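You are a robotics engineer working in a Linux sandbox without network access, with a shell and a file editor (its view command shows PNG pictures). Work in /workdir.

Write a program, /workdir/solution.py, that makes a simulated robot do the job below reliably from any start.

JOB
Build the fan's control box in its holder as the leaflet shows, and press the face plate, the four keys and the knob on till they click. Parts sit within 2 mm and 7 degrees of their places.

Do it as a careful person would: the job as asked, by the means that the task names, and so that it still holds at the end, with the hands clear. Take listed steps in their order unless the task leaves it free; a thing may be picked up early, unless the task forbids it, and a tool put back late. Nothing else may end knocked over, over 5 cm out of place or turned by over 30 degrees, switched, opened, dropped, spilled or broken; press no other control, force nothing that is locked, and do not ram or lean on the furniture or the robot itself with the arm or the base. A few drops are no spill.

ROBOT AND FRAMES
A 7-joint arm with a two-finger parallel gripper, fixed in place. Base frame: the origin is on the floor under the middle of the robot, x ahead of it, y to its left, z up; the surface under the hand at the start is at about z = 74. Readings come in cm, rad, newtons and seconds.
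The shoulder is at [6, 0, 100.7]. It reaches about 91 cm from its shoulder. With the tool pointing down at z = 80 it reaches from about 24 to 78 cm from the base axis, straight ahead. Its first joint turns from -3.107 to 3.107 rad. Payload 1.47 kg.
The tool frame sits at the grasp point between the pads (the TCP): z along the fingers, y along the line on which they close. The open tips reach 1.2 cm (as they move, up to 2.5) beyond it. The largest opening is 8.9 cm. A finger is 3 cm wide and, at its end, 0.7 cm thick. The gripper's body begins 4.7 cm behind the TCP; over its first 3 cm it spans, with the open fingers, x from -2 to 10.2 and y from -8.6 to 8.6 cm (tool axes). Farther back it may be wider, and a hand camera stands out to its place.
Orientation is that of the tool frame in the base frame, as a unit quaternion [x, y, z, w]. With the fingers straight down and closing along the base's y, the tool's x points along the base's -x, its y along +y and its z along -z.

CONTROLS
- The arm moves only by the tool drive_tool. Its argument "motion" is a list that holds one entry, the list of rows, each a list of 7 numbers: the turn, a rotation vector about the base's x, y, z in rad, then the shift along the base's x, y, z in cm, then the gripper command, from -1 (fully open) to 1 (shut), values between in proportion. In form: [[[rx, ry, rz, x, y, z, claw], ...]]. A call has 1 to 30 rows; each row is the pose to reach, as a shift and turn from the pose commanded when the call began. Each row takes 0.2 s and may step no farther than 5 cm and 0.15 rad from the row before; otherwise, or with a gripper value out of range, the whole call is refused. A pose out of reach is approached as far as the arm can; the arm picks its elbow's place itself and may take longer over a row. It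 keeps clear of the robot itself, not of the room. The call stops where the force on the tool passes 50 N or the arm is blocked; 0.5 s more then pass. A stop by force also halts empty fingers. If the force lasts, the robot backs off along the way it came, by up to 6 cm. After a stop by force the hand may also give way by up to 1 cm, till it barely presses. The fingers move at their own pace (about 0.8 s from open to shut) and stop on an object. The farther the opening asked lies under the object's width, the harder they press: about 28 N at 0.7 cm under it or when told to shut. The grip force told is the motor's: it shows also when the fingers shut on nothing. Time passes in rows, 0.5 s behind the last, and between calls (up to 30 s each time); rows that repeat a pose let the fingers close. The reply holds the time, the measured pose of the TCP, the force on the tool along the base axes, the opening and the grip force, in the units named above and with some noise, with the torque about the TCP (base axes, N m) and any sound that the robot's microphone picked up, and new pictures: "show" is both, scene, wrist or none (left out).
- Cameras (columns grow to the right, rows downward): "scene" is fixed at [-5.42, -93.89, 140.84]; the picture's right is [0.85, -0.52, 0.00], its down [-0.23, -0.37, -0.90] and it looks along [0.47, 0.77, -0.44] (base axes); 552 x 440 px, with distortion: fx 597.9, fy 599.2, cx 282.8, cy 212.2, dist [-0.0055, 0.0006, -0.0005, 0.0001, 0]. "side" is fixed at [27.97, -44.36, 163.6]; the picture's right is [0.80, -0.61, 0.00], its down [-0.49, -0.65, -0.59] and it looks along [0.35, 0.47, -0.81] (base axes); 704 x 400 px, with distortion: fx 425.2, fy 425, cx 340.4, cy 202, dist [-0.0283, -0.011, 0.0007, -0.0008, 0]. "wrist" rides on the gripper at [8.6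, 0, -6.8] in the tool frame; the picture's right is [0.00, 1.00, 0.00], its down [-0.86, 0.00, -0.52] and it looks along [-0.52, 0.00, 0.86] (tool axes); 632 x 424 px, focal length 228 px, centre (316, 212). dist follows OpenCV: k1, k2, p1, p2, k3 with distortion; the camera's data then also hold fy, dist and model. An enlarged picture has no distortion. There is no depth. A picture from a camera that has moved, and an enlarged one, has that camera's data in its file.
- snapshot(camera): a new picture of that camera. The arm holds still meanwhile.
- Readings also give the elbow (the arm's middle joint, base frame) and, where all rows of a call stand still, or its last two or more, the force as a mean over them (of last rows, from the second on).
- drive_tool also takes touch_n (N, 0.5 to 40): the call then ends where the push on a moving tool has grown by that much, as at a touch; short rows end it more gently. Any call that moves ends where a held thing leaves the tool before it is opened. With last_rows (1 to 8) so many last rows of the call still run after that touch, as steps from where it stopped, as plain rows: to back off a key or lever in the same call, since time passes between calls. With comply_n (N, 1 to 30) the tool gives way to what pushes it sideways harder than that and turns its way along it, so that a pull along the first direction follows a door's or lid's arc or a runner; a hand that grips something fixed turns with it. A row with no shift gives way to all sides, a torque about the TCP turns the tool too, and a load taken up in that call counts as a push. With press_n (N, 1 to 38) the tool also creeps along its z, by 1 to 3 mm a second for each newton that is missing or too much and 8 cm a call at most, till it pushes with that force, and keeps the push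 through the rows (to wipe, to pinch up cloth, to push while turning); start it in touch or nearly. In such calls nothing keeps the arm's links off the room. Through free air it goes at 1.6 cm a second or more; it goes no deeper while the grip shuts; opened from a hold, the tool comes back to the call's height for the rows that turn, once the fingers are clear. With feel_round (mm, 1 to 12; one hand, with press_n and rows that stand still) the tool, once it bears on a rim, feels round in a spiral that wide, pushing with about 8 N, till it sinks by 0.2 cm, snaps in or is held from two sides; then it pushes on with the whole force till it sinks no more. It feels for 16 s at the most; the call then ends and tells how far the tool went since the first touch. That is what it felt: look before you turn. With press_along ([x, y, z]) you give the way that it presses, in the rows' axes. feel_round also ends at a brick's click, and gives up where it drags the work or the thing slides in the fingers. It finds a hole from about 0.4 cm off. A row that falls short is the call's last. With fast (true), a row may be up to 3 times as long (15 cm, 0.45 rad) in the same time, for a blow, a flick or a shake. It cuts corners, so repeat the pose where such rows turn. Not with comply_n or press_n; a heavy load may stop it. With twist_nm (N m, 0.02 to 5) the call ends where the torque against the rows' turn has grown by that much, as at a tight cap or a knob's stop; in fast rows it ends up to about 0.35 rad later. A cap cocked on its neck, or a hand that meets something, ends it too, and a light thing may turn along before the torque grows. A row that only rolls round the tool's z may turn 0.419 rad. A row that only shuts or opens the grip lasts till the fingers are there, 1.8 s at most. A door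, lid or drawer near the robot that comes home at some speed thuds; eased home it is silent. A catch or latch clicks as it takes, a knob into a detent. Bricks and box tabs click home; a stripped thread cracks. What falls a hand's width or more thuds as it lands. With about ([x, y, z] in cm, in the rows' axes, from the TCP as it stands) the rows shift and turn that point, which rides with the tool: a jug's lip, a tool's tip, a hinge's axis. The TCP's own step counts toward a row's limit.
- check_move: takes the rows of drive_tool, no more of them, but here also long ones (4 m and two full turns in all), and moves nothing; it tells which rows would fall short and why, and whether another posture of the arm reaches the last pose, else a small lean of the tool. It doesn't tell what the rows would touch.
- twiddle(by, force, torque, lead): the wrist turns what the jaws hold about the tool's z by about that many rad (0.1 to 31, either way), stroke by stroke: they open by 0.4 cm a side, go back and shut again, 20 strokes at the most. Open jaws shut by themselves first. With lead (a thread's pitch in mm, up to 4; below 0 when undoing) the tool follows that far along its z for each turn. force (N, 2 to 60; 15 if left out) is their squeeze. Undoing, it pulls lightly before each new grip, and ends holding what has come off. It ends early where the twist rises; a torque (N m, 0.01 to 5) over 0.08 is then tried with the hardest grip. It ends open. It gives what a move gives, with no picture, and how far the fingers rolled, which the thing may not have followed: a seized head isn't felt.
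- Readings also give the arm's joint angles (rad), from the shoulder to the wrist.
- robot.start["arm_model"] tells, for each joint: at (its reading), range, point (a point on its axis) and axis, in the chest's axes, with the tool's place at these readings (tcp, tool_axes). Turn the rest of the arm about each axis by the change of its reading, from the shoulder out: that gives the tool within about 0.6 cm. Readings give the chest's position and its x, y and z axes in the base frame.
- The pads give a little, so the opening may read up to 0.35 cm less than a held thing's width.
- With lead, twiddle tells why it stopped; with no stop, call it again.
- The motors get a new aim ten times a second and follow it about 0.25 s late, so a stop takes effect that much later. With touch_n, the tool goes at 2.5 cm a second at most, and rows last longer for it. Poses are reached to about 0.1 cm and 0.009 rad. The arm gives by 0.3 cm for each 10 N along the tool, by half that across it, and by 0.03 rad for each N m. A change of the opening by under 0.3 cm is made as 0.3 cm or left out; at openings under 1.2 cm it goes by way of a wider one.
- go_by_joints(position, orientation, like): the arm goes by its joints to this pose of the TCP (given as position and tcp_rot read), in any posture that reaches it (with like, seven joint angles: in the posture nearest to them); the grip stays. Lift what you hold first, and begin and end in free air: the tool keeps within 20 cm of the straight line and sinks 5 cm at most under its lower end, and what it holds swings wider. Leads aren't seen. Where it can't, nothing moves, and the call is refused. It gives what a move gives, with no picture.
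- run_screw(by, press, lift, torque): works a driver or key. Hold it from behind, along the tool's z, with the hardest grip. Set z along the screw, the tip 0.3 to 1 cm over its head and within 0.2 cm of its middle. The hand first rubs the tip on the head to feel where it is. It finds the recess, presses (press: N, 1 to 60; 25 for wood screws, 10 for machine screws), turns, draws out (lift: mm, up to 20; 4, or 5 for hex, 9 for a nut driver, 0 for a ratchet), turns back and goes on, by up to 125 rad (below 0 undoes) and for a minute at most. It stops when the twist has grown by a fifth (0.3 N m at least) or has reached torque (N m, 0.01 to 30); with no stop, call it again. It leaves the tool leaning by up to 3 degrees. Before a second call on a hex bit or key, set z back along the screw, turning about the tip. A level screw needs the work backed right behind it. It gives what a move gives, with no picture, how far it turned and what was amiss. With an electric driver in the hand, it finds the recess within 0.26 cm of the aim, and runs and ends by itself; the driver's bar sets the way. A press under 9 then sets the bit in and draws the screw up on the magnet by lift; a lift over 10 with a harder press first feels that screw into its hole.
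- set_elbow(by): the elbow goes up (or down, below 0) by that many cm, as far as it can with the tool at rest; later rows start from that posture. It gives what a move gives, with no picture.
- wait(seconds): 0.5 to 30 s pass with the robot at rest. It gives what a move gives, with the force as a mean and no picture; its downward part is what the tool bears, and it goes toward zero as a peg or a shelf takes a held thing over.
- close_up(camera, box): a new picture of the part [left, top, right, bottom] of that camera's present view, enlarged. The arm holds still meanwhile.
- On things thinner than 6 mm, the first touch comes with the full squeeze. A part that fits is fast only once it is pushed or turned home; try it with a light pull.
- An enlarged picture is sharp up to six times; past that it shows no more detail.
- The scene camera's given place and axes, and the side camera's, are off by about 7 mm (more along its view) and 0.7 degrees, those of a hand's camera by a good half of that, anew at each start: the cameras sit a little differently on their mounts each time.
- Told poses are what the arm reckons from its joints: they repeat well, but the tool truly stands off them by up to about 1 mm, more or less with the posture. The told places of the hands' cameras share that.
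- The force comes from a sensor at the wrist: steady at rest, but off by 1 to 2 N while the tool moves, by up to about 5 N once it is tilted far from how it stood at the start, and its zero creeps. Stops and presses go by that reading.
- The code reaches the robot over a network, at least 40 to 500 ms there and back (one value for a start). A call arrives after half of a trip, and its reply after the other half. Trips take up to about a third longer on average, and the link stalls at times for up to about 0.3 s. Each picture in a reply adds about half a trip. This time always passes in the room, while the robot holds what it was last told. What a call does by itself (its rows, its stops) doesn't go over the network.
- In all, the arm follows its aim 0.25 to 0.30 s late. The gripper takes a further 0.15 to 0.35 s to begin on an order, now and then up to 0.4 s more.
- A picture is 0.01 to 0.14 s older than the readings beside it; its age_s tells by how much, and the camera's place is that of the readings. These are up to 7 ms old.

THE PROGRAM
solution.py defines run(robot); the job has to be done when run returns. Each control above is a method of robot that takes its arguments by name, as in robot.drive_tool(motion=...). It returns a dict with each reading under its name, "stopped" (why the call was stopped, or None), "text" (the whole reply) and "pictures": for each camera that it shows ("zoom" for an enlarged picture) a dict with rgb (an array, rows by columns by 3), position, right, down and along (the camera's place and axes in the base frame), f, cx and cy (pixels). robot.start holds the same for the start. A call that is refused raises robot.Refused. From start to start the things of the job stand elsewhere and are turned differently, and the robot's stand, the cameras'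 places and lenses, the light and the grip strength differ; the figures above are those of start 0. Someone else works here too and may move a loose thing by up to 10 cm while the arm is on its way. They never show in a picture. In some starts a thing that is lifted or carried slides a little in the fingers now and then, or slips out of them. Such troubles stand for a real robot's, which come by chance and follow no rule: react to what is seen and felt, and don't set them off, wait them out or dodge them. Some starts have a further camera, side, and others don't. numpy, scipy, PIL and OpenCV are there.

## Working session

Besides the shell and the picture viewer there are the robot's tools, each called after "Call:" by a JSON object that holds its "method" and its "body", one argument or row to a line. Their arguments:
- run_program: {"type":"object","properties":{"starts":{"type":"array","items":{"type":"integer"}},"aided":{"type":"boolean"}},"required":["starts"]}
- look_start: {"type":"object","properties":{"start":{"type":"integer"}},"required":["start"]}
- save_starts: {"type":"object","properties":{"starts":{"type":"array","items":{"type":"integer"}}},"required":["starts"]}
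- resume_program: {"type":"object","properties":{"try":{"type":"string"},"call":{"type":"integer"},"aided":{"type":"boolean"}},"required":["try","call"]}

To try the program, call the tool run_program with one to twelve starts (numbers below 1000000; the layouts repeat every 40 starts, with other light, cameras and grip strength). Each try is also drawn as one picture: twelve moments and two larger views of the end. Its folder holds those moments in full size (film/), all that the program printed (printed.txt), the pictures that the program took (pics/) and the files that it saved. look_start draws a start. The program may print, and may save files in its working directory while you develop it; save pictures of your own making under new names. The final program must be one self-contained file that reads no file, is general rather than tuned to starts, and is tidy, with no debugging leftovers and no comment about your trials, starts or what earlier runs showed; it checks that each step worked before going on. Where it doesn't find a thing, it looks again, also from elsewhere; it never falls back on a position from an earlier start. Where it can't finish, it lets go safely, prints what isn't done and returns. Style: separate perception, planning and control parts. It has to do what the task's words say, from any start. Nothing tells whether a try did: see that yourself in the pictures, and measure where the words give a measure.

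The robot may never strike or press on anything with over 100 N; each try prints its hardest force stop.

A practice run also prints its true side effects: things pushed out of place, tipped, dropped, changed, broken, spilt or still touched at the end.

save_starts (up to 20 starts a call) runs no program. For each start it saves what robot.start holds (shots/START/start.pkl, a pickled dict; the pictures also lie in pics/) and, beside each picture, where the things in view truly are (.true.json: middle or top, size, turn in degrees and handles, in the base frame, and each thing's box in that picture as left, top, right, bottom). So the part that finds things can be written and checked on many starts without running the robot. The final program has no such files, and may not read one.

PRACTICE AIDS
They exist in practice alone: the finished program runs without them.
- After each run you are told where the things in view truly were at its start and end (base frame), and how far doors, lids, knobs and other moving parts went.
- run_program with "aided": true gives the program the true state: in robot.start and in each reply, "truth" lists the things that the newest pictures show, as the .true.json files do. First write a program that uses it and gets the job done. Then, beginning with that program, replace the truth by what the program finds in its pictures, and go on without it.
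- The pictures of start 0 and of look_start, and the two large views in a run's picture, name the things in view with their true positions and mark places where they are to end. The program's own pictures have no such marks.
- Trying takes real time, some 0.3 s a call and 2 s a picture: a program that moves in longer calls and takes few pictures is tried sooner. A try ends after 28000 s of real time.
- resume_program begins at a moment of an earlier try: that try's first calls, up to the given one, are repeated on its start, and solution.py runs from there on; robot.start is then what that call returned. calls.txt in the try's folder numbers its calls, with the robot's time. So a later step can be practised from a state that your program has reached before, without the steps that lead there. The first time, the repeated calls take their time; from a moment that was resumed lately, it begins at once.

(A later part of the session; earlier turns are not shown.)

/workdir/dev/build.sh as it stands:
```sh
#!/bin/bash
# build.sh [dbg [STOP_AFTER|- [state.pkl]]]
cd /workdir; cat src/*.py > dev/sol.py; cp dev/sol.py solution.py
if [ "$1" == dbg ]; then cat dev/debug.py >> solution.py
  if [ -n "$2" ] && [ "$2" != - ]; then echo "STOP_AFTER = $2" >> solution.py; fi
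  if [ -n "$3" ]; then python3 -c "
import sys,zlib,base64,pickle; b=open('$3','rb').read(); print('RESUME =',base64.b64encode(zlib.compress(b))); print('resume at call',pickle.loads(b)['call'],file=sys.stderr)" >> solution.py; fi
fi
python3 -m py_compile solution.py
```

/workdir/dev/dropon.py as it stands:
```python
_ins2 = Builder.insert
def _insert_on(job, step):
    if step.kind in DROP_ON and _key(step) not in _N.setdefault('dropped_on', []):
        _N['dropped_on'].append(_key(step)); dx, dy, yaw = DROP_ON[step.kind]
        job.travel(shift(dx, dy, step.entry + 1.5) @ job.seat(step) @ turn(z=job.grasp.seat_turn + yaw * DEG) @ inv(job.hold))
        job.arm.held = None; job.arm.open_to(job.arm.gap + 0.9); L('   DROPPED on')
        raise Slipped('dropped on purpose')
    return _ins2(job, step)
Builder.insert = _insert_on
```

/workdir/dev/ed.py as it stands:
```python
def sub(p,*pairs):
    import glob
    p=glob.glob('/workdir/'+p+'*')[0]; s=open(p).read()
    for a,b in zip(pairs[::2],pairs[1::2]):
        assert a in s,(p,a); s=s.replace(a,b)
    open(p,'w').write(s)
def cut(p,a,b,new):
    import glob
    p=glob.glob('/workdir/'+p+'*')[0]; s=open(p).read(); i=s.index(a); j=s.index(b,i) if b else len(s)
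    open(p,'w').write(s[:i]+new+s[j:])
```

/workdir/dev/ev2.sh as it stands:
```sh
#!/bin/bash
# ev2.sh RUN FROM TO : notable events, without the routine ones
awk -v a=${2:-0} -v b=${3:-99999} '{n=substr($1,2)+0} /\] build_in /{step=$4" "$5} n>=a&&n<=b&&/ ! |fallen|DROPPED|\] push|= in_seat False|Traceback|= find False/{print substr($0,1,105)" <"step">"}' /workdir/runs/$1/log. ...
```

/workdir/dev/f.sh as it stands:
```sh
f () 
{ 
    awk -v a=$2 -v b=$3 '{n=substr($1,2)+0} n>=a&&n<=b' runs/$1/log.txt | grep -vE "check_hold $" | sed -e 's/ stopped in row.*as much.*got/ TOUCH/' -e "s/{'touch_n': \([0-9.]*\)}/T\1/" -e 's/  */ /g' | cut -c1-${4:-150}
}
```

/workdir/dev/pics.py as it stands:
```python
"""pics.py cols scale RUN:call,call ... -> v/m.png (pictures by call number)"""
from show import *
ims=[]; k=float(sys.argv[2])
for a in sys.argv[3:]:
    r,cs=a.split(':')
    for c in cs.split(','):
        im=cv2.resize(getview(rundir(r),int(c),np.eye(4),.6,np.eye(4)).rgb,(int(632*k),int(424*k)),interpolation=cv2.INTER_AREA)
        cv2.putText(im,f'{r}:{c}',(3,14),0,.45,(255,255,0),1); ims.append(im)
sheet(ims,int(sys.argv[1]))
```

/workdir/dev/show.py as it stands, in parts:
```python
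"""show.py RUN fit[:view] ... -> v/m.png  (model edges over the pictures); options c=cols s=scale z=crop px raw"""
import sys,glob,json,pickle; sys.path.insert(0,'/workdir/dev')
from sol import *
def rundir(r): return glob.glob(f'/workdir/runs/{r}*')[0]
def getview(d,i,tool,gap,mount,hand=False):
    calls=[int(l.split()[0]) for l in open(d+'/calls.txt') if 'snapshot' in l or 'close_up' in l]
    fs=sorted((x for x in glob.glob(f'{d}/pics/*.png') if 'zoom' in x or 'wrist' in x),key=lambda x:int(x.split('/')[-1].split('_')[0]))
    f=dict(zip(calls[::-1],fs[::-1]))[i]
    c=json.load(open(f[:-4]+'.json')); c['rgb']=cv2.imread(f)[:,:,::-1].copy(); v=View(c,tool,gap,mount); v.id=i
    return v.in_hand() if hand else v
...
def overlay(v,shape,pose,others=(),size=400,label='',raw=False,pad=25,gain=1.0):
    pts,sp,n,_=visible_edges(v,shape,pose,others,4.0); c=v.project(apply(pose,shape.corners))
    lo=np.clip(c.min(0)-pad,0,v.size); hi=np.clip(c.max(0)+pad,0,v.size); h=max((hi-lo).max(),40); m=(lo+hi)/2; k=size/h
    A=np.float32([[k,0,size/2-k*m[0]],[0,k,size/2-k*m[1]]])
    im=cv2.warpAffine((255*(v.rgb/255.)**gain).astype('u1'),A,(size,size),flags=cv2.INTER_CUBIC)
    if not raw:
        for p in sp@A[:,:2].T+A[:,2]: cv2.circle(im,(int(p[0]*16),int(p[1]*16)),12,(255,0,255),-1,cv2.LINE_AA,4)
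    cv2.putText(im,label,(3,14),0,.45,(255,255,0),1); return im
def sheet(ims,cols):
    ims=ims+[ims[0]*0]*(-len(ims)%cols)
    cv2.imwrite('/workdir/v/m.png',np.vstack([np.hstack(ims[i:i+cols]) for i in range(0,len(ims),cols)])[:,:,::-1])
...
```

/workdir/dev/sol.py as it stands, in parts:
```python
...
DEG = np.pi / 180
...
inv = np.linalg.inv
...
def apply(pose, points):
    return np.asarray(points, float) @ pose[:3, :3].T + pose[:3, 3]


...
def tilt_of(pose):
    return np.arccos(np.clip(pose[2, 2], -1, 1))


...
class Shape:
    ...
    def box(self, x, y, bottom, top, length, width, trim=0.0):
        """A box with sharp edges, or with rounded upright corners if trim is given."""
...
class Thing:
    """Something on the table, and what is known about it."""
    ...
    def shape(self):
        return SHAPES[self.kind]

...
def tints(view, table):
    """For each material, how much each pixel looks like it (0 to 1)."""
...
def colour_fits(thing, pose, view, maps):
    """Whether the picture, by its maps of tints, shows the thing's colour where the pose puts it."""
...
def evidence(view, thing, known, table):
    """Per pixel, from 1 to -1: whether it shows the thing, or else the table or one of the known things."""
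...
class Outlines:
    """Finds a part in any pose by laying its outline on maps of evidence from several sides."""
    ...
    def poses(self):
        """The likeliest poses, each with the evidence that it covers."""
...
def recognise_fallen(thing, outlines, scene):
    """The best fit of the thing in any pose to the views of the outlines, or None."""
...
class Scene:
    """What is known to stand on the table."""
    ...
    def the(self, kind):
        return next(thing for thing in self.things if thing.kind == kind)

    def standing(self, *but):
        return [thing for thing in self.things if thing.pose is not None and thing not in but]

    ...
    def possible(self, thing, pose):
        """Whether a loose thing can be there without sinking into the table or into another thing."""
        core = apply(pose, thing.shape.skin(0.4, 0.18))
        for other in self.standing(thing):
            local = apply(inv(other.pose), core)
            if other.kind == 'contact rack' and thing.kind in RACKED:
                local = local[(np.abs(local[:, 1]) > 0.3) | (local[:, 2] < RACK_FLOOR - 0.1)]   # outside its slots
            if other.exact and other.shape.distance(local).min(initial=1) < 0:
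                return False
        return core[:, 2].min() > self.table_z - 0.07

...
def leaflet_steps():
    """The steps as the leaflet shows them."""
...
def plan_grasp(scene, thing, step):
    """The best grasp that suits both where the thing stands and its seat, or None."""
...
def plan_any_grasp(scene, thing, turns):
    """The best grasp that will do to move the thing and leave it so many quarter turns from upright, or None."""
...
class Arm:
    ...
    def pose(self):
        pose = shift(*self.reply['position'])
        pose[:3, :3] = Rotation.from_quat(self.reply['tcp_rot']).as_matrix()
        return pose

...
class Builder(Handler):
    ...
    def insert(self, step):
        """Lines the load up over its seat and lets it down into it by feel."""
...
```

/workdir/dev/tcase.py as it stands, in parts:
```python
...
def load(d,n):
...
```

```bash
cd /workdir; . dev/f.sh; f 035_start42 370 480 200 | head -60
```

```text
[370] drive 8 T3 [60.24, 45.07, 76.6] F [-0.3, 0.8, -0.7] gap 7.2 
[370] = lower_round True
[371] drive 1 [60.24, 45.07, 76.63] F [-0.4, 0.7, -0.7] gap 5.79 
[372] fit#3 pick plate v[372] (-2.890,0.013,-2.525|-179.84 t0.0,-0.3) s0.93/0.92
[375] drive 3 [56.44, 16.8, 83.66] [0.737, -0.676, -0.001, 0.001] F [-0.5, 0.8, -1.3] gap 5.79 
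[376] drive 1 [56.47, 16.8, 83.65] F [-0.4, 0.6, -0.7] gap 6.73 
[376] DROPPED on
[377] drive 1 [56.47, 16.8, 83.64] F [-0.4, 0.4, -1.1] gap 0.61 
[383] recheck 
[383] look_again blue key
[383] inspect blue key (47.365,20.359,74.076|68.32)
[385] fit#4 recognise blue key (47.337,20.321,74.076|65.78) s0.82/0.82
[385] = inspect 0.8184114686912134
[385] = look_again 0.8184114686912134
[385] search 
[385] find plate 
[385] = find False
[385] find plate 
[385] study plate (56.717,13.916,81.130|-84.89 t0.2,-0.2)
[391] fallen None [387, 389, 391]
[391] = study 0.0
[391] study plate (57.750,24.500,74.076|95.00)
[397] fallen None [393, 395, 397]
[397] = study 0.0
[397] study plate (58.500,1.500,74.076|90.00)
[399] = study 0.0
[399] study plate (49.750,-4.500,74.076|110.00)
[401] = study 0.0
[401] study plate (58.250,13.500,74.076|90.00)
[407] fallen None [403, 405, 407]
[407] = study 0.0
[407] study plate (52.250,20.250,74.076|5.00)
[413] fallen None [409, 411, 413]
[413] = study 0.0
[413] study plate (52.250,7.250,74.076|175.00)
[419] fallen None [415, 417, 419]
[419] = study 0.0
[419] = find False
[420] drive 1 [49.38, 1.08, 90.06] F [-0.5, 1.2, -0.7] gap 0.61 
[420] overview
[438] = overview 
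[438] search 
[438] find plate 
[438] = find False
[438] find plate 
[438] study plate (56.717,13.916,81.130|-84.89 t0.2,-0.2)
[444] fallen None [440, 442, 444]
[444] = study 0.0
[444] study plate (58.250,24.500,74.076|95.00)
[450] fallen None [446, 448, 450]
[450] = study 0.0
[450] study plate (59.000,1.500,74.076|90.00)
[452] = study 0.0
[452] study plate (49.750,-5.250,74.076|110.00)
[454] = study 0.0
[454] study plate (56.500,-16.250,74.076|25.00)
[456] = study 0.0
[456] study plate (59.000,14.750,74.076|90.00)
[462] fallen None [458, 460, 462]
[462] = study 0.0
```

```bash
cd /workdir; python3 dev/pics.py 3 0.66 035_start42:$(grep -E "close_up" runs/035_start42/calls.txt | awk '$1>374{print $1}' | head -6 | paste -sd,); cat dev/tcase.py | head -70; sed -n 95,330p src/10_geometry.py
```

```text
"""tcase.py [-p] RUN#fit ... : general finder on saved studies, printing the outline tries"""
from treg import *
import time
def load(d,n):
    a=next(c for c in cases(d) if int(c[-1])==n)
    d,k,name,views,c,up,s,t,n=a; st=pickle.load(open(f'{d}/state{k:02d}.pkl','rb'))
    sc=Scene(st['z']); sc.things=[Thing(**t) for t in st['things']]
    V=[getview(d,*v) for v in views]
    ray=V[0].camera[:3,:3]@np.r_[(V[0].size/2-V[0].centre)/V[0].f,1]; spot=V[0].camera[:3,3]+ray*(st['z']+1.2-V[0].camera[2,3])/ray[2]
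    cs=[x for x in sc.things if x.name==name and not x.built_in]
    thing=min(cs,key=lambda t: np.linalg.norm(t.centre-spot) if t.pose is not None else 0); thing.pose=None; thing.racked=False
    for o in cs:
        if o.pose is not None and np.linalg.norm(o.centre-c)<1: o.pose=None
    return sc,thing,V,spot,st,a
if __name__=='__main__':
    ims=[]
    for arg in sys.argv[1:]:
        if arg[0]=='-': continue
        r,n=arg.split('#'); sc,thing,V,spot,st,a=load(rundir(r),int(n)); t0=time.time()
        maps=[evidence(v,thing,sc.standing(thing),st['table']) for v in V]
        o=Outlines(thing.shape,V,maps,spot,3.0,st['z'])
        if '-p' in sys.argv:
            for cov,p in o.poses(): print('   ',round(cov,2),apply(p,thing.shape.middle),p[2,:3])
        fit=recognise_fallen(thing,o,sc)
        print(arg,thing.name,'old',a[4],a[5],a[6],'new',fit and (apply(fit.pose,thing.shape.middle),fit.pose[2,:3],round(float(fit.strength),2)),'true',a[7],f'{time.time()-t0:.0f}s')
        for v in V: ims.append(overlay(v,thing.shape,fit.pose if fit else shift(*a[4]),[],240,arg,pad=40,gain=.7,raw=not fit))
        c=V[0].project(a[4]); k=3.5/V[0].pixel_size(a[4]); A=np.float32([[120/k,0,120-120/k*c[0]],[0,120/k,120-120/k*c[1]]])
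        ims.append(np.dstack([cv2.warpAffine(((maps[0]+1)*127).astype('u1'),A,(240,240))]*3))
    sheet(ims,4)

def wrap(angle, period=2 * np.pi):
    return (angle + period / 2) % period - period / 2


def ramp(value, zero, one):
    return np.clip((value - zero) / (one - zero), 0, 1)


def lattice(xs, ys, zs):
    return np.stack(np.meshgrid(xs, ys, zs, indexing='ij'), -1).reshape(-1, 3).astype(float)


def corners(low, high):
    return lattice(*zip(low, high))


class Shape:
    """A rigid thing: the edges that a camera sees of it and the convex solids that it fills."""

    def __init__(self):
        self.lines = []       # sharp edges, as pairs of points
        self.cylinders = []   # upright cylinders, whose outline depends on the viewpoint
        self.cushions = []    # boxes with rounded edges, likewise
        self.solids = []      # rows (nx, ny, nz, d): inside is n . p <= d
        self.bounds = []      # (low, high) corners of each solid
        self.creases = False  # whether rounded edges count inside the outline too, where they are vague

    def line(self, start, end):
        self.lines.append((start, end))

    def loop(self, points, trim=0.0):
        points = np.array(points, float)
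        for start, end in zip(points, np.roll(points, -1, 0)):
            cut = (end - start) / np.linalg.norm(end - start) * trim
            self.line(start + cut, end - cut)

    def rect(self, x, y, z, length, width, trim=0.0):
        self.loop([(x + i * length / 2, y + j * width / 2, z)
                   for i, j in ((-1, -1), (1, -1), (1, 1), (-1, 1))], trim)

    def circle(self, x, y, z, radius, plane=(X, Y)):
        angles = np.linspace(0, 2 * np.pi, 32 if radius > 1 else 16 if radius > 0.25 else 8, endpoint=False)
        radius *= 1 + (np.pi / len(angles)) ** 2 / 3
        self.loop([(x, y, z) + radius * (np.cos(a) * plane[0] + np.sin(a) * plane[1]) for a in angles])

    def solid(self, x, y, bottom, top, length, width):
        low = np.array([x - length / 2, y - width / 2, bottom])
        high = np.array([x + length / 2, y + width / 2, top])
        self.solids.append(np.column_stack([np.vstack([np.eye(3), -np.eye(3)]), np.r_[high, -low]]))
        self.bounds.append((low, high))

    def round_solid(self, x, bottom, top, radius):
        sides = [(np.cos(a), np.sin(a), 0, 0.98 * radius + x * np.cos(a)) for a in np.arange(16) * np.pi / 8]
        self.solids.append(np.array(sides + [(0, 0, 1, top), (0, 0, -1, -bottom)]))
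        self.bounds.append((np.array([x - radius, -radius, bottom]), np.array([x + radius, radius, top])))

    def walls(self, x, y, bottom, top, length, width, thickness):
        for side in (-1, 1):
            self.solid(x + side * (length - thickness) / 2, y, bottom, top, thickness, width)
            self.solid(x, y + side * (width - thickness) / 2, bottom, top, length, thickness)

    def box(self, x, y, bottom, top, length, width, trim=0.0):
        """A box with sharp edges, or with rounded upright corners if trim is given."""
        self.rect(x, y, bottom, length, width, trim)
        self.rect(x, y, top, length, width, trim)
        self.solid(x, y, bottom, top, length, width)
        if not trim:
            for corner in corners(*self.bounds[-1])[::2]:
                self.line(corner, corner + (top - bottom) * UP)

    def cushion(self, bottom, top, length, width, radius):
        self.cushions.append((np.array([0, 0, (bottom + top) / 2]),
                              np.array([length, width, top - bottom]) / 2 - radius, radius))
        gap = 0.35 * radius
        self.solid(0, 0, bottom + gap, top - gap, length - 2 * gap, width - 2 * gap)
        self.bounds[-1] = (np.array([-length / 2, -width / 2, bottom]), np.array([length / 2, width / 2, top]))

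    def cylinder(self, bottom, top, radius):
        self.circle(0, 0, bottom, radius)
        self.circle(0, 0, top, radius)
        self.cylinders.append((bottom, top, radius))
        self.round_solid(0, bottom, top, radius)

    def done(self):
        self.lines = np.array(self.lines, float).reshape(-1, 2, 3)
        self.low = np.min([low for low, _ in self.bounds], 0)
        self.high = np.max([high for _, high in self.bounds], 0)
        self.size = self.high - self.low
        self.middle = (self.low + self.high) / 2
        self.corners = self.lines[:, 0] if self.cylinders else corners(self.low, self.high)
        return self

    def creased(self):
        shape = copy.copy(self)
        shape.creases = True
        return shape

    def edges(self, eye):
        """All edges as seen from eye (in the shape's frame), hidden ones included."""
        outline = []
        for bottom, top, radius in self.cylinders:
            distance = np.hypot(eye[0], eye[1])
            if distance > radius:
                for side in (-1, 1):
                    angle = np.arctan2(eye[1], eye[0]) + side * np.arccos(radius / distance)
                    x, y = radius * np.cos(angle), radius * np.sin(angle)
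                    outline.append(((x, y, bottom), (x, y, top)))
        for centre, half, radius in self.cushions:
            for axis in range(3):
                along, first, second = np.roll(np.eye(3), -axis, 0)
                for a, b in ((first, second), (first, -second), (-first, second), (-first, -second)):
                    middle = centre + (a + b) * half
                    facing = a @ (eye - middle), b @ (eye - middle)
                    if facing[0] * facing[1] < 0:
                        middle = middle + radius * unit(a * abs(facing[1]) + b * abs(facing[0]))
                    elif self.creases and min(facing) > 0.15 * max(facing) > 0:
                        middle = middle + radius * unit(a + b)
                    else:
                        continue
                    outline.append((middle - along * half, middle + along * half))
        return np.concatenate([self.lines, np.array(outline, float).reshape(-1, 2, 3)])

    def hides(self, eye, points):
        """Which of the points lie behind one of the solids, seen from eye."""
        hidden = np.zeros(len(points), bool)
        rays = points - eye
        for faces in self.solids:
            slope = rays @ faces[:, :3].T
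            slope[np.abs(slope) < 1e-9] = 1e-9
            reach = (faces[:, 3] - 0.005 - faces[:, :3] @ eye) / slope
            enter = np.where(slope < 0, reach, 0).max(1)
            leave = np.where(slope > 0, reach, 1).min(1)
            hidden |= np.maximum(enter, 0) < np.minimum(leave, 1)
        return hidden

    def bottom(self, pose):
        return apply(pose, self.corners)[:, 2].min()

    def on(self, pose, height):
        """The pose, raised or lowered so that the shape's lowest point is at that height."""
        return shift(z=height - self.bottom(pose)) @ pose

    def laid(self, face, spot, height, yaw=0.0):
        """The pose in which it rests at that height with its middle over the spot and that direction up."""
        return self.on(place(*spot[:2], 0, yaw) @ aligning(face, UP) @ shift(*-self.middle), height)

    def levelled(self, pose):
        """The pose, tipped about the middle onto its nearest face."""
        tip = rotation_of(aligning(pose[:3, :3] @ face_of(pose), UP))
        return nudged(pose, np.r_[0, 0, 0, tip], self.middle)

    def flipped(self, pose, axis=X):
        """The pose after half a turn about one of the shape's axes through its middle."""
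        return nudged(pose, np.r_[0, 0, 0, np.pi * pose[:3, :3] @ axis], self.middle)

    def distance(self, points):
        """Signed distance of the points from the solids (never more than the true one)."""
        nearest = np.full(len(points), np.inf)
        for faces in self.solids:
            beyond = points @ faces[:, :3].T - faces[:, 3]
            gap = beyond.max(1)
            if len(faces) == 6:
                gap = np.where(gap > 0, np.linalg.norm(np.maximum(beyond, 0), axis=1), gap)
            nearest = np.minimum(nearest, gap)
        return nearest

    def skin(self, spacing, depth=0.0):
        """Points all over the solids' surfaces, or that deep under them; larger solids get them farther apart."""
        points = []
        for low, high in self.bounds:
            inset = np.minimum(depth, (high - low) / 2)
            low, high, step = low + inset, high - inset, max(spacing, np.max(high - low) / 14)
            axes = [np.linspace(a, b, int(np.ceil((b - a) / step)) + 1) for a, b in zip(low, high)]
            grid = lattice(*axes)
            points.append(grid[(np.isclose(grid, low) | np.isclose(grid, high)).any(1)])
        points = np.concatenate(points)
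        return points[self.distance(points) < -depth / 2] if depth else points


# Places in the case's frame.
STEM_X = (0.6, -1.8, -4.2, -6.6)
LAMP_X, TIMER_X = 2.5, 5.8
CONTACT_Y, RAIL_Y = -1.8, 1.75
CASE_FLOOR, CASE_TOP = 0.4, 1.6
HOLDER_FLOOR = 1.0
# Places of the contacts and the rail along their rack, and the depth of its slots.
RACK_X, RACK_FLOOR = {'contact': (-8.5, -5.5, -2.5), 'rail': (4.8,)}, 0.38
# Places of the rivets along the contacts and the rail, and their height.
RIVETS, RIVET_Z = {'contact': [0], 'rail': [-3.6, -1.2, 1.2, 3.6]}, 1.75


def case_shape():
    shape = Shape()
    shape.rect(0, 0, 0, 17.6, 5.8)
    shape.rect(0, 0, CASE_TOP, 17.6, 5.8)
    shape.rect(0, 0, CASE_TOP, 17.05, 5.25)
    shape.walls(0, 0, 0, CASE_TOP, 17.6, 5.8, 0.275)
    shape.solid(0, 0, 0, CASE_FLOOR, 17.6, 5.8)
    sockets = [(x, 0, 1.6, 1.562, 1.562, 0.248) for x in STEM_X]
    sockets += [(x, CONTACT_Y, 1.3, 1.682, 0.982, 0.207) for x in STEM_X[:3]]
    sockets += [(-3, RAIL_Y, 1.0, 9.27, 0.89, 0.204)]
    for x, y, top, length, width, wall in sockets:
        shape.rect(x, y, top, length, width, 0.15)
        shape.rect(x, y, top, length - 2 * wall + 0.205, width - 2 * wall + 0.205, 0.15)
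        shape.rect(x, y, top - 0.142, length - 2 * wall, width - 2 * wall, 0.1)
        shape.walls(x, y, 0, top - 0.05, length, width, wall - 0.07)
    for x, top, radii in ((LAMP_X, 1.4, (0.718, 0.577)), (TIMER_X, 1.08, (2.533, 2.361))):
        for radius in radii:
            shape.circle(x, 0, top, radius)
        shape.round_solid(x, 0, top - 0.05, radii[0])
    return shape.done()


def holder_shape():
    shape = Shape()
    shape.cushion(0, HOLDER_FLOOR, 21.6, 9.2, 0.15)
    shape.rect(0, 0, 1.78, 19.33, 7.52)
    shape.rect(0, 0, 1.78, 18.01, 6.21)
    shape.rect(0, 0, HOLDER_FLOOR, 19.33, 7.52)
    shape.rect(0, 0, HOLDER_FLOOR, 17.72, 5.92)
    shape.walls(0, 0, HOLDER_FLOOR, 1.55, 19.33, 7.52, 0.8)
    shape.walls(0, 0, 1.55, 1.78, 19.33, 7.52, 0.655)
    for x in (-10.2, 10.2):
        for y in (-3.8, 3.8):
            shape.circle(x, y, 1.02, 0.37)
    return shape.done()


def plate_shape():
    shape = Shape()
    shape.box(0, 0, 0, 1.7, 17.6, 5.8, 0.25)
    shape.rect(0, 0, 0, 17.05, 5.25, 0.25)
    for x in STEM_X:
        shape.rect(x, 0, 1.7, 1.146, 1.146)
    shape.circle(LAMP_X, 0, 1.7, 0.51)
```

View /workdir/v/m.png

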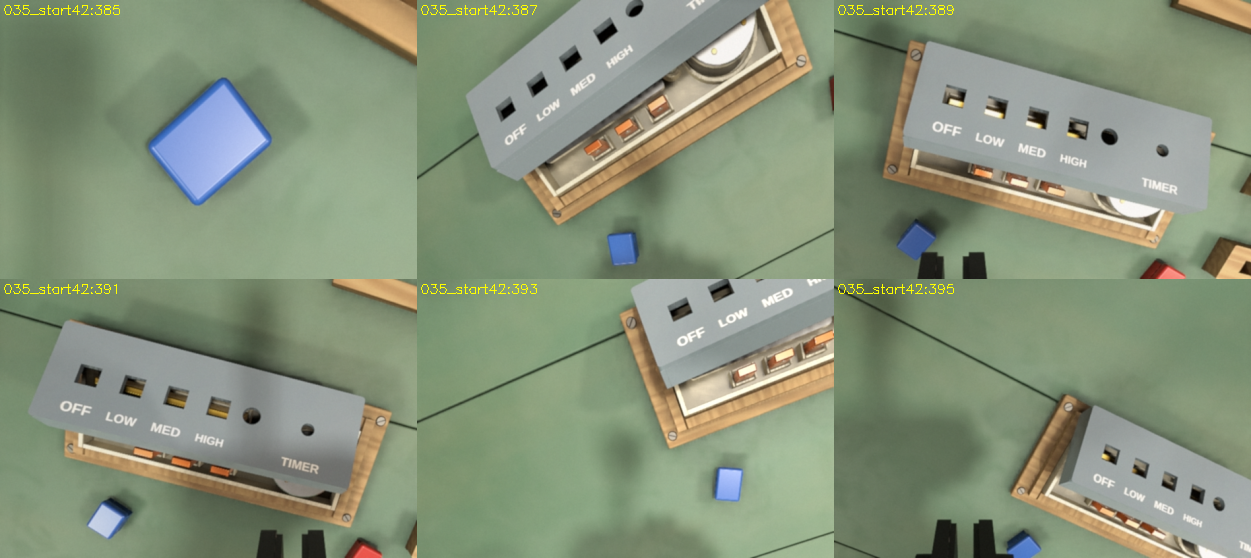

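```bash
cd /workdir; sed -n 330,536p src/10_geometry.py; sed -n 275,420p src/40_planning.py
```

```text
    shape.circle(LAMP_X, 0, 1.7, 0.51)
    shape.circle(TIMER_X, 0, 1.7, 0.376)
    return shape.done()


def bar_shape():
    shape = Shape()
    shape.box(0, 0, 0, 0.4, 9.2, 2.0, 0.25)
    for x in STEM_X:
        shape.rect(x + 3, 0, 0.4, 1.24, 1.16)
    return shape.done()


def timer_shape():
    shape = Shape()
    shape.cylinder(0, 2.2, 2.2)
    shape.circle(0, 0, 1.92, 2.2)
    shape.circle(0, 0, 2.3, 2.115)
    shape.cylinder(2.3, 4.0, 0.3)
    shape.circle(0, 0, 4.1, 0.215)
    return shape.done()


def lamp_shape():
    shape = Shape()
    shape.cylinder(0, 3.15, 0.45)
    shape.circle(0, 0, 2.03, 0.45)
    shape.circle(0, 0, 3.4, 0.21)
    shape.solid(0, 0, 3.15, 3.4, 0.3, 0.3)
    return shape.done()


def knob_shape():
    shape = Shape()
    shape.cylinder(0, 1.3, 1.545)
    shape.circle(0, 0, 1.5, 1.355)
    shape.circle(0, 0, 0, 0.45)
    shape.solid(0, 0, 1.3, 1.5, 1.9, 1.9)
    return shape.done()


def key_shape():
    shape = Shape()
    shape.box(0, 0, 0, 0.9, 1.93, 1.98)
    shape.rect(0, 0, 0, 1.28, 1.28)
    shape.cushion(0.85, 1.48, 2.0, 2.6, 0.18)
    shape.done().corners = np.concatenate([corners(*bound) for bound in shape.bounds])
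    return shape


def plain_shape(length, width, height, radius):
    shape = Shape()
    shape.cushion(0, height, length, width, radius)
    return shape.done()


def riveted_shape(length, width, rivets, bottom=0.0):
    """A contact or the rail, from some height up."""
    shape = Shape()
    shape.cushion(bottom, 2.3, length, width, 0.075)
    for x, side in product(rivets, (-1, 1)):
        shape.circle(x, side * (width / 2 + 0.03), RIVET_Z, 0.22, (X, UP))
    return shape.done()


def leaflet_shape():
    """The board leans back from its lower edge, which is the x axis; its foot lies behind it."""
    shape = Shape()
    shape.solid(0, 7, 0, 26.5, 43, 14)
    shape.solids[0] = np.vstack([shape.solids[0], (0, -np.cos(27 * DEG), np.sin(27 * DEG), 0)])
    return shape.done()


CONTACT, RAIL = (1.19, 0.51, RIVETS['contact']), (8.78, 0.39, RIVETS['rail'])
SHAPES = {
    'case': case_shape(), 'plate': plate_shape(), 'bar': bar_shape(), 'timer': timer_shape(),
    'lamp': lamp_shape(), 'knob': knob_shape(), 'key': key_shape(),
    'stem': plain_shape(0.98, 0.98, 4.01, 0.1),
    'contact': riveted_shape(*CONTACT), 'rail': riveted_shape(*RAIL),
    'holder': holder_shape(), 'leaflet': leaflet_shape(),
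    'contact rack': plain_shape(20.0, 2.6, 1.1, 0.05),
    'spare rack': plain_shape(18.0, 3.0, 1.6, 0.05),
    'block': plain_shape(8.0, 1.1, 0.87, 0.05),
}
# What shows of the parts that stand in the rack.
RACKED = {'contact': riveted_shape(*CONTACT, 0.72), 'rail': riveted_shape(*RAIL, 0.72)}
# The turn about its z after which a part looks and fits the same (0: any turn).
SYMMETRY = {'case': 2 * np.pi, 'plate': 2 * np.pi, 'stem': np.pi / 2, 'timer': 0, 'lamp': 0, 'knob': 0}

# The parts that are the same upside down.
REVERSIBLE = ('stem', 'bar')
# The directions of its own, besides z, that a part may have up after a fall.
TUMBLES = {'case': [-UP], 'stem': [Y], 'contact': [Y, X], 'rail': [Y], 'timer': [Y], 'lamp': [Y],
           'plate': [-UP], 'key': [-UP, Y, X], 'knob': [-UP, Y]}
# The axes of the half turns that leave a part's outline the same but not its details; by default, just x.
FLIPS = {'case': (0 * UP, X, Y, UP), 'plate': (0 * UP, X, Y, UP), 'stem': (0 * UP,), 'bar': (0 * UP,)}
# The tints that a part shows besides its own.
SHEENS = {'contact': ('red', 'glare'), 'rail': ('glare',), 'bar': ('glare',), 'timer': ('glare',),
          'lamp': ('steel',), 'knob': ('metal',), 'case': ('glare',)}

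TOOL_DOWN = turn(y=np.pi)
CAMERA_IN_TOOL = shift(8.64, 0, -6.74) @ turn(y=-np.arcsin(0.5168)) @ turn(z=np.pi / 2)
WIDEST = 8.89


def tip_reach(gap):
    """How far the finger tips stand beyond the TCP; they swing forward as they close."""
    return np.interp(gap, (0, 1.3, 2.2, 3.6, 4.4, 5.3, 6.2, 7.08, 8.0, 8.89),
                     (2.46, 2.5, 2.5, 2.44, 2.36, 2.22, 2.05, 1.82, 1.54, 1.21))


@lru_cache(maxsize=64)
def hand_shape(gap):
    """Fingers, links, body and camera in the tool frame."""
    shape = Shape()
    tip = tip_reach(gap)
    for side in (-1, 1):
        shape.solid(0, side * (gap / 2 + 0.1), tip - 4.2, tip - 0.1, 2.96, 0.2)
        shape.solid(0, side * (gap / 2 + 0.45), tip - 4.2, tip, 3.2, 0.5)
        shape.solid(0, side * (gap / 2 + 1.05), tip - 4.2, tip - 0.85, 1.7, 0.72)
        shape.solid(0, side * (gap / 2 + 1.05), -4.7, tip - 3.9, 3.0, 1.7)
        shape.solid(0, side * (gap / 2 + 2.6), -6.5, tip - 5.0, 1.8, 1.6)
        shape.solid(0, side * (gap / 2 + 4.3), -7.5, tip - 6.2, 1.6, 1.8)
    shape.fingers = list(shape.bounds)
    shape.solid(0, 0, -9, -4.7, 5.4, 10.2)
    shape.solid(0, 0, -17, -9, 7.4, 10.2)
    shape.solid(-4.5, 0, -12.8, -8.4, 2.4, 3.6)
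    shape.solid(0, 0, -32, -17, 10, 10)
    shape.done()
    camera = Shape()
    camera.solid(9.2, 0, -10.6, -6.8, 3.8, 4.2)
    camera.solid(5.5, 0, -13, -9, 4.0, 2.0)
    shape.body = np.concatenate([shape.skin(0.25), camera.skin(0.7)])
    return shape


def finger_edges(gap):
    """The edges of the fingers that the wrist camera always sees."""
    shape = Shape()
    tip = tip_reach(gap)
    for side in (-1, 1):
        pad, back = side * gap / 2, side * (gap / 2 + 0.7)
        shape.line((1.375, pad + side * 0.2, tip), (1.375, back, tip))
        shape.line((1.59, back, tip - 0.5), (1.59, back, tip - 3.6))
        shape.line((1.2, pad, tip - 0.13), (-1.2, pad, tip - 0.13))
        shape.line((-1.46, pad, tip - 0.5), (-1.46, pad, tip - 3.0))
    shape.bounds.append((np.array([-1.6, -gap / 2, 0]), np.array([1.6, gap / 2, tip])))
    return shape.done()


@dataclass(eq=False)
class Thing:
    """Something on the table, and what is known about it."""
    kind: str
    tint: str
    pose: np.ndarray = None
    exact: bool = False       # the pose comes from a close look, not just from the survey
    doubtful: bool = False    # it fits the pictures so poorly that it may be something else
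    racked: bool = False
    built_in: bool = False
    lost_at: tuple = ()       # the poses at which it went missing
    missed_with: tuple = ()   # the tool poses of the grasps that missed it

    @property
    def shape(self):
        return SHAPES[self.kind]

    @property
    def visible(self):
        return RACKED[self.kind] if self.racked else self.shape

    @property
    def name(self):
        return f'{self.tint} key' if self.kind == 'key' else self.kind

    @property
    def symmetry(self):
        return SYMMETRY.get(self.kind, np.pi)

    @property
    def centre(self):
        return apply(self.pose, self.shape.middle)

    @property
    def corners(self):
        return apply(self.pose, self.shape.corners)

    @property
    def radius(self):
        return np.linalg.norm(self.shape.size) / 2

    def lose(self, pose):
        self.pose, self.lost_at = None, (*self.lost_at, pose)

    def eludes(self, tool):
        """Whether grasps with about that pose of the tool have missed it more than once."""
        offs = [inv(tool) @ other for other in self.missed_with]
        return sum(np.linalg.norm([*off[:3, 3], *4 * rotation_of(off)]) < 1.0 for off in offs) > 1

    def right_way_up(self, pose):
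        """Of the poses in which the part looks the same, one that has its z up or, if it lies, its y."""
        if self.kind in REVERSIBLE and pose[2, 2] < -0.7:
            return self.shape.flipped(pose)
        if self.symmetry == 0 and abs(pose[2, 2]) < 0.9:
            return pose @ turn(z=np.arctan2(-pose[2, 0], pose[2, 1]))
        return pose

    opening: float
    seat_turn: float = 0.0      # by how much the part's frame is turned once it is seated
    up: tuple = (0, 0, 1)       # the direction of its own that is to be up if it is set down
    flush: bool = True          # whether the pads lie flat on it


def width_across(thing, yaw):
    if thing.symmetry == 0:
        return thing.shape.size[0]
    return abs(np.sin(yaw)) * thing.shape.size[0] + abs(np.cos(yaw)) * thing.shape.size[1]


def like_turns(thing):
    """The turns about its z that leave a part as it was."""
    return np.arange(0, 2 * np.pi - 0.01, thing.symmetry or 15 * DEG)


def widest_opening(scene, thing, pose, width):
    """An opening with which the fingers get round the thing, and the room that they have then."""
    for spare in (1.4, 0.7):
        room = scene.hand_room(pose, width + spare, thing)
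        if room > 0.25:
            break
    return width + spare, room


def plan_grasp(scene, thing, step):
    """The best grasp that suits both where the thing stands and its seat, or None."""
    if tilt_of(thing.pose) > 30 * DEG:
        return None
    seat = scene.the(step.base).pose @ step.seat
    options = []
    for rank, (yaw, x, y, tips) in enumerate(step.grips):
        width = width_across(thing, yaw)
        tool = shift(x, y, tips + tip_reach(width)) @ turn(z=yaw) @ TOOL_DOWN
        if not reachable(seat @ tool):
            continue
        for like in like_turns(thing):
            pose = thing.pose @ turn(z=like) @ tool
            if approachable(pose) and not thing.eludes(pose):
                opening, room = widest_opening(scene, thing, pose, width)
                if room > 0.1:
                    merit = min(room, 0.8) + 0.3 * (opening - width) - 0.03 * rank - 0.1 * wrist_twist(pose)
                    options.append((merit, Grasp(turn(z=like) @ tool, width, opening, -like)))
    return max(options, key=lambda option: option[0], default=(0, None))[1]


def turns_left(thing, up):
    """How many quarter turns between the fingers it takes to right a part that has this direction up."""
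    if up[2] > 0.7 or up[2] < -0.7 and thing.kind in REVERSIBLE:
        return 0
    return 1 if abs(up[2]) < 0.7 and extent(thing, unit(np.cross(up, UP))) < WIDEST - 1.5 else 2


def extent(thing, way):
    """A part's size along a direction of its own."""
    size = thing.shape.size
    return np.abs(way) @ size if thing.symmetry else np.hypot(*way[:2]) * size[0] + abs(way[2]) * size[2]


def closings(thing):
    """Directions of its own along which the fingers may close on a part, and by how much they are off flush."""
    up = thing.pose[2, :3]
    if thing.symmetry == 0:
        ways = [turn(z=angle)[:3, 0] for angle in np.arange(12) * 15 * DEG]
        return [(way, 0.0) for way in ways if abs(way @ up) < 0.3]
    found = []
    for axis in np.eye(3):
        if abs(axis @ up) < 0.8:
            level = unit(axis - (axis @ up) * up)
            ways = [turn(*(up * askew * DEG))[:3, :3] @ level for askew in (0, 15, -15, 30, -30)]
            found += [(way, np.arccos(way @ axis)) for way in ways[:1 if thing.radius > 3 else 5] if way @ axis < 0.995]
            found += [(axis, 0.0)]
    return [(way, askew) for way, askew in found if extent(thing, way) < WIDEST - 1.5]


def pad_contacts(thing, way):
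    """Points in a part's middle plane that pads closing along a direction of its own would press on."""
    axis = np.abs(way).argmax()
    widest = [bound for bound in thing.shape.bounds
              if bound[0][axis] < thing.shape.low[axis] + 0.1 or bound[1][axis] > thing.shape.high[axis] - 0.1]
    low, high = np.min(widest, (0, 1)), np.max(widest, (0, 1))
    free = (np.arange(3) != axis) if thing.symmetry else UP
    lines = [np.linspace(a + 0.03, b - 0.03, 5 + int(3 * (b - a) / thing.shape.size.min())) if spread else [(a + b) / 2]
             for a, b, spread in zip(low, high, free)]
    return lattice(*lines)


def pinches(thing, way, lean):
    """Tool poses in a part's frame that close along a way with the hand leaning so.

    Gives their common turn and, for each, the TCP, how deep it bites and how far from the part's middle."""
    down = unit((thing.pose[2, :3] @ way) * way - thing.pose[2, :3])
    tool = np.eye(4)
    tool[:3, :3] = np.column_stack([np.cross(way, down), way, down]) @ turn(y=lean)[:3, :3]
    width = round(extent(thing, way), 1)
    tips = tip_reach(width) * tool[:3, 2]
    across = np.cross(way, down)
    reach = extent(thing, across) / 2 + 1.5
    lifts = [lift for lift in (0.04, 0.3, 0.6, 1, 1.5, 2, 3, 5, 7, 10, 15) if lift < np.ptp(thing.corners[:, 2])]
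    stations, lifts = (grid.ravel() for grid in np.meshgrid(np.linspace(-reach, reach, 15 + int(2 * reach)), lifts))
    origins = thing.shape.middle - tips + stations[:, None] * across
    lowest = apply(thing.pose, origins)[:, 2] + (hand_shape(width).body @ (thing.pose @ tool)[2, :3]).min()
    origins += ((thing.shape.bottom(thing.pose) + lifts - lowest) / (thing.pose[2, :3] @ down))[:, None] * down
    contacts = pad_contacts(thing, way)
    points = (contacts - (origins + tips)[:, None]) @ tool[:3, :3]
    depths = np.minimum(1.47 - np.abs(points[..., 0]), np.minimum(-0.13 - points[..., 2], 3.2 + points[..., 2]))
    levers = np.where(depths > 0.05, np.linalg.norm(contacts - thing.shape.middle, axis=1), np.inf).min(1)
    good = depths.max(1) > 0.1
    return tool, origins[good], depths.max(1)[good], levers[good]


def grasp_options(thing, turns):
    """Rated grasps with which a part can be set down again with so many quarter turns left to do."""
    shape, now = thing.shape, thing.pose[2, :3]
    options = []
    for (axis, askew), sign, lean in product(closings(thing), (1, -1), np.arange(-35, 61, 5) * DEG):
        way, width = sign * axis, extent(thing, axis)
        tool, origins, bites, levers = pinches(thing, way, lean)
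        first = X if abs(way[2]) > 0.5 else UP
        ups = [now] if askew else [first, -first, np.cross(way, first), np.cross(first, way)]
        for up in ups:
            last_lean = np.arctan2(up @ tool[:3, 0], -up @ tool[:3, 2])
            if not len(bites) or turns_left(thing, up) != turns or not -36 * DEG < last_lean < 61 * DEG:
                continue
            lowest = (origins - shape.middle) @ up + (hand_shape(round(width, 1)).body @ (up @ tool[:3, :3])).min()
            off_middle = np.abs((origins + 1.5 * tool[:3, 2] - shape.middle) @ tool[:3, 0])
            merits = (2 * np.minimum(bites, 0.6) - 0.15 * levers - 0.05 * off_middle - 2.5 * askew - abs(way @ now)
                      - abs(lean) * (1.0 if lean > 0 else 2.2) - 0.5 * abs(last_lean))
            clear = np.flatnonzero(lowest + extent(thing, up) / 2 > 0.03)
            ranked = clear[np.argsort(-merits[clear])]
            picks = np.unique(np.round(np.geomspace(1, len(ranked), 10)).astype(int)) - 1 if len(ranked) else []
            for k in ranked[picks]:
                grasp = Grasp(shift(*origins[k]) @ tool, width, 0, up=up, flush=not askew)
                options.append((merits[k] - 0.1 * wrist_twist(thing.pose @ grasp.tool), grasp))
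    return [grasp for _, grasp in sorted(options, key=lambda option: -option[0])]


def plan_any_grasp(scene, thing, turns):
    """The best grasp that will do to move the thing and leave it so many quarter turns from upright, or None."""
    tight = None
    for grasp in grasp_options(thing, turns):
        pose = thing.pose @ grasp.tool
        if approachable(pose) and not thing.eludes(pose):
            grasp.opening, room = widest_opening(scene, thing, pose, grasp.width)
            hand = apply(grasp.tool, hand_shape(round(grasp.opening, 1)).body)
```

```bash
cd /workdir; cat > /tmp/e.py <<'E'
import sys; sys.path.insert(0,'/workdir/dev')
from ed import *
sub('src/10', '''# The tints that a part shows besides its own.''', '''# The parts that reach into a part's hollow or through its holes once it is on the box.
INMATES = {'plate': ('stem', 'bar', 'contact', 'rail', 'timer', 'lamp'), 'bar': ('stem',), 'key': ('stem',),
           'knob': ('timer',)}
# The tints that a part shows besides its own.''')
sub('src/40', '''        for other in self.standing(thing):
            local = apply(inv(other.pose), core)
''', '''        for other in self.standing(thing):
            if other.built_in and other.kind in INMATES.get(thing.kind, ()):
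                continue
            local = apply(inv(other.pose), core)
''')
E
python3 /tmp/e.py; dev/build.sh; cat > /tmp/t.py <<'E'
import sys; sys.path.insert(0,'/workdir/dev')
from show import *
import time
d=rundir('035_start42'); st=pickle.load(open(rundir('033_start42')+'/state12.pkl','rb'))
sc=Scene(st['z']); sc.things=[Thing(**t) for t in st['things']]; sc.top=st['top']
F=pickle.load(open(d+'/fits.pkl','rb')); f=next(f for f in F if [v[0] for v in f['views']]==[387,389,391])
V=[getview(d,*v) for v in f['views']]
thing=sc.the('plate'); thing.pose=None
spot=np.array([56.717,13.916,st['z']+1.2])
maps=[evidence(v,thing,sc.standing(thing),st['table']) for v in V]
o=Outlines(thing.shape,V,maps,spot,3.0,st['z'])
for cov,p in o.poses(): print('   ',round(cov,2),apply(p,thing.shape.middle),p[2,:3])
fit=recognise_fallen(thing,o,sc); print(fit and (apply(fit.pose,thing.shape.middle),fit.pose[2,:3],fit.strength, colour_fits(thing, fit.pose, V[0], tints(V[0], st['table']))))
sheet([overlay(v,thing.shape,fit.pose,[],400,'',pad=40,gain=.7) for v in V],3)
thing.pose=fit.pose; thing.exact=True
step=[s for s in leaflet_steps() if s.kind=='plate'][0]
print(tilt_of(fit.pose)/DEG, plan_grasp(sc,thing,step), plan_any_grasp(sc,thing,0))
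E
python3 /tmp/t.py
```

```text
    77.07 [57.86411934 13.46807344 78.05397946] [-0.00861748  0.41692446 -0.90890029]
    70.35 [57.86411934 13.78708262 78.05397946] [-0.10214364 -0.32334944 -0.94075066]
    67.6 [57.86411934 13.46807344 77.4159611 ] [0.10641791 0.49831544 0.86043998]
    65.08 [57.86411934 14.1060918  78.05397946] [ 0.14147917  0.55091031 -0.82248494]
    62.09 [57.86411934 13.46807344 77.73497028] [-0.13499656 -0.18177959 -0.9740288 ]
    60.9 [57.86411934 13.46807344 76.45893356] [ 0.16833693 -0.09111383  0.98150953]
(array([57.85575154, 13.54893966, 78.1126664 ]), array([ 0.00524008, -0.49451201,  0.869155  ]), np.float64(0.8798867997648716), np.True_)
29.639407267763453 Grasp(tool=array([[-1.00000000e+00,  0.00000000e+00,  1.22464680e-16,
         0.00000000e+00],
       [ 0.00000000e+00,  1.00000000e+00,  0.00000000e+00,
         0.00000000e+00],
       [-1.22464680e-16,  0.00000000e+00, -1.00000000e+00,
         2.52555556e+00],
       [ 0.00000000e+00,  0.00000000e+00,  0.00000000e+00,
         1.00000000e+00]]), width=np.float64(5.8), opening=np.float64(7.199999999999999), seat_turn=np.float64(-0.0), up=(0, 0, 1), flush=True) Grasp(tool=array([[-0.99998183,  0.        , -0.00602883,  0.01004886],
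       [ 0.        ,  1.        ,  0.        ,  0.        ],
       [ 0.00602883,  0.        , -0.99998183,  2.51677072],
       [ 0.        ,  0.        ,  0.        ,  1.        ]]), width=np.float64(5.8), opening=np.float64(7.199999999999999), seat_turn=0.0, up=array([0., 0., 1.]), flush=True)
```

View /workdir/v/m.png

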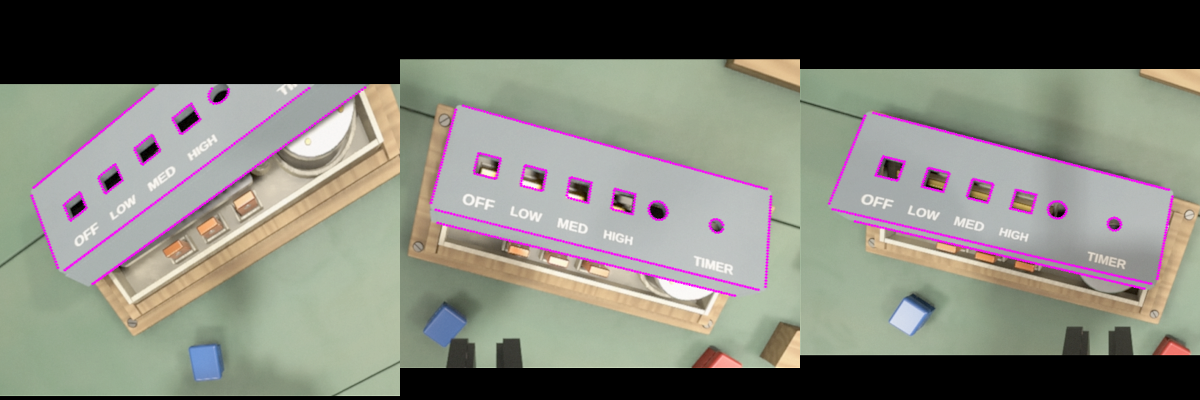

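```bash
cd /workdir; dev/build.sh dbg - runs/033_start42/state12.pkl; cat dev/dropon.py >> solution.py; echo "DROP_ON = dict(plate=(0.7,0.9,5), key=(0.6,0.5,20), knob=(1.0,0.5,0))" >> solution.py; python3 -m py_compile solution.py
```

```text
resume at call 361
```

Call:
{"method": "resume_program", "body": {
  "try": "033_start42",
  "call": 361,
  "aided": true
}}

```text
start 42: the program ran to its end; ended at 4648 s after 1944 calls; force stops 0; side effects: none; picture: runs/036_start42/film.png
truly, at the start (base frame, cm): cream switch case middle [45.7, 29.5, 74.8], turned -172.0 degrees; black key stem middle [66.5, 27.5, 76.0], turned 46.0 degrees; black key stem middle [54.1, -19.2, 76.0], turned 97.0 degrees; black key stem middle [66.3, 11.3, 76.0], turned -113.0 degrees; black key stem middle [46.6, 4.7, 76.0], turned -166.0 degrees; orange pilot lamp middle [64.5, -2.5, 75.7], turned -135.0 degrees; steel latch bar middle [73.2, 8.0, 74.2], turned -98.0 degrees; copper speed contact middle [58.5, -4.0, 75.5], turned -90.0 degrees; copper speed contact middle [58.5, -7.0, 75.5], turned -90.0 degrees; copper speed contact middle [58.5, -10.0, 75.5], turned -90.0 degrees; brass contact rail middle [58.5, -17.3, 75.5], turned -90.0 degrees; clockwork timer middle [41.0, 3.1, 76.1], turned -32.0 degrees; grey face plate middle [60.1, 47.9, 74.8], turned 92.0 degrees; red push key middle [49.0, 0.4, 74.7], turned 76.0 degrees; white push key middle [64.1, -14.3, 74.7], turned 20.0 degrees; yellow push key middle [55.2, -26.7, 74.7], turned -60.0 degrees
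truly, at the end (base frame, cm): cream switch case middle [56.1, 12.9, 75.8], turned -90.0 degrees; black key stem middle [56.1, 17.1, 77.4], turned -1.0 degrees; black key stem middle [56.1, 12.3, 77.4], turned -90.0 degrees; orange pilot lamp middle [56.1, 10.4, 77.1], turned -52.0 degrees; steel latch bar middle [56.1, 15.9, 76.8], turned -89.0 degrees; copper speed contact middle [54.3, 12.4, 76.5], turned -90.0 degrees; brass contact rail middle [57.9, 15.9, 76.5], turned 90.0 degrees; clockwork timer middle [56.1, 7.2, 77.4], turned 55.0 degrees; grey face plate middle [56.1, 12.9, 77.5], turned -90.0 degrees; red push key middle [59.0, 28.1, 74.7], turned 180.0 degrees; white push key middle [56.1, 19.5, 79.3], turned 90.0 degrees; yellow push key middle [56.1, 14.7, 79.4], turned 90.0 degrees; blue push key middle [56.1, 12.3, 79.4], turned -89.0 degrees; fluted timer knob middle [56.1, 7.2, 79.2], turned 41.0 degrees; leaflet middle [87.5, 6.0, 87.3], turned -93.0 degrees
SKIP key the white key was not found
SKIP key the red key does not go in
```

```bash
cd /workdir; dev/ev2.sh 036_start42 0 1100 | cut -c1-170 | head -90
```

```text
[376] DROPPED on <plate x0.0>
[385] = find False <plate x0.0>
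[391] #177 plate c[57.9 13.7 78.1] up[ 0.01 -0.49 0.87] s0.89 true[-0.1 -0. -0.1] tilt 30 <plate x0.0>
[434] DROPPED on <key x0.6>
[441] = find False <key x0.6>
[449] #271 blue key c[67.1 18.3 74.9] up[-0. -0. -1.] s0.79 true[-11.1 -1.1 2.5] tilt 0 <key x0.6>
[477] #361 blue key c[67.6 13.2 75.4] up[-0. 1. 0.] s0.76 true[-11.5 -0.8 2. ] tilt 0 <key x0.6>
[541] DROPPED on <key x-1.8>
[548] = find False <key x-1.8>
[558] #469 yellow key c[73.5 17.5 74.8] up[ 0. 0. -1.] s0.76 true[-0.1 0. -0.1] tilt 180 <key x-1.8>
[584] #544 yellow key c[67.6 12.7 75.4] up[-0.02 0.93 0.37] s0.85 true[-0. 0. -0.2] tilt <key x-1.8>
[645] DROPPED on <key x-4.2>
[652] = find False <key x-4.2>
[680] fallen None [676, 678, 680] <key x-4.2>
[684] = find False <key x-4.2>
[703] = find False <key x-4.2>
[723] fallen None [719, 721, 723] <key x-4.2>
[729] fallen None [725, 727, 729] <key x-4.2>
[735] fallen None [731, 733, 735] <key x-4.2>
[739] = find False <key x-4.2>
[739] ! build_in Stuck the white key was not found <key x-4.2>
[753] DROPPED on <key x-6.6>
[760] = find False <key x-6.6>
[766] #673 white key c[58.2 19.7 79.7] up[ 0. 1. -0.] s0.72 true[-0.1 0. -0.1] tilt 90 <key x-6.6>
[766] = find False <key x-6.6>
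[774] #767 red key c[63.2 40.5 75.1] up[-1. -0. -0.] s0.87 true[-0.1 -0. -0.1] tilt 90 <key x-6.6>
[800] #856 red key c[57. 37.1 75.1] up[ 1. 0. -0.] s0.80 true[-0. -0. -0.1] tilt 90 <key x-6.6>
[839] ! insert Setback something is in the way <key x-6.6>
[863] #930 white key c[58.3 19.7 79.7] up[0. 1. 0.] s0.73 true[ 0. -0. -0.1] tilt 90 <key x-6.6>
[879] ! insert Setback something is in the way <key x-6.6>
[911] ! insert Setback something is in the way <key x-6.6>
[933] fallen None [929, 931, 933] <key x-6.6>
[933] = find False <key x-6.6>
[939] #992 white key c[58.1 19.3 79.6] up[-0. -0.94 0.35] s0.74 true[ 0. 0. -0.1] tilt <key x-6.6>
[955] ! insert Setback something is in the way <key x-6.6>
[973] = find False <key x-6.6>
[991] = find False <key x-6.6>
[1049] ! insert Setback the red key does not go in <key x-6.6>
[1065] = find False <key x-6.6>
[1083] = find False <key x-6.6>
```

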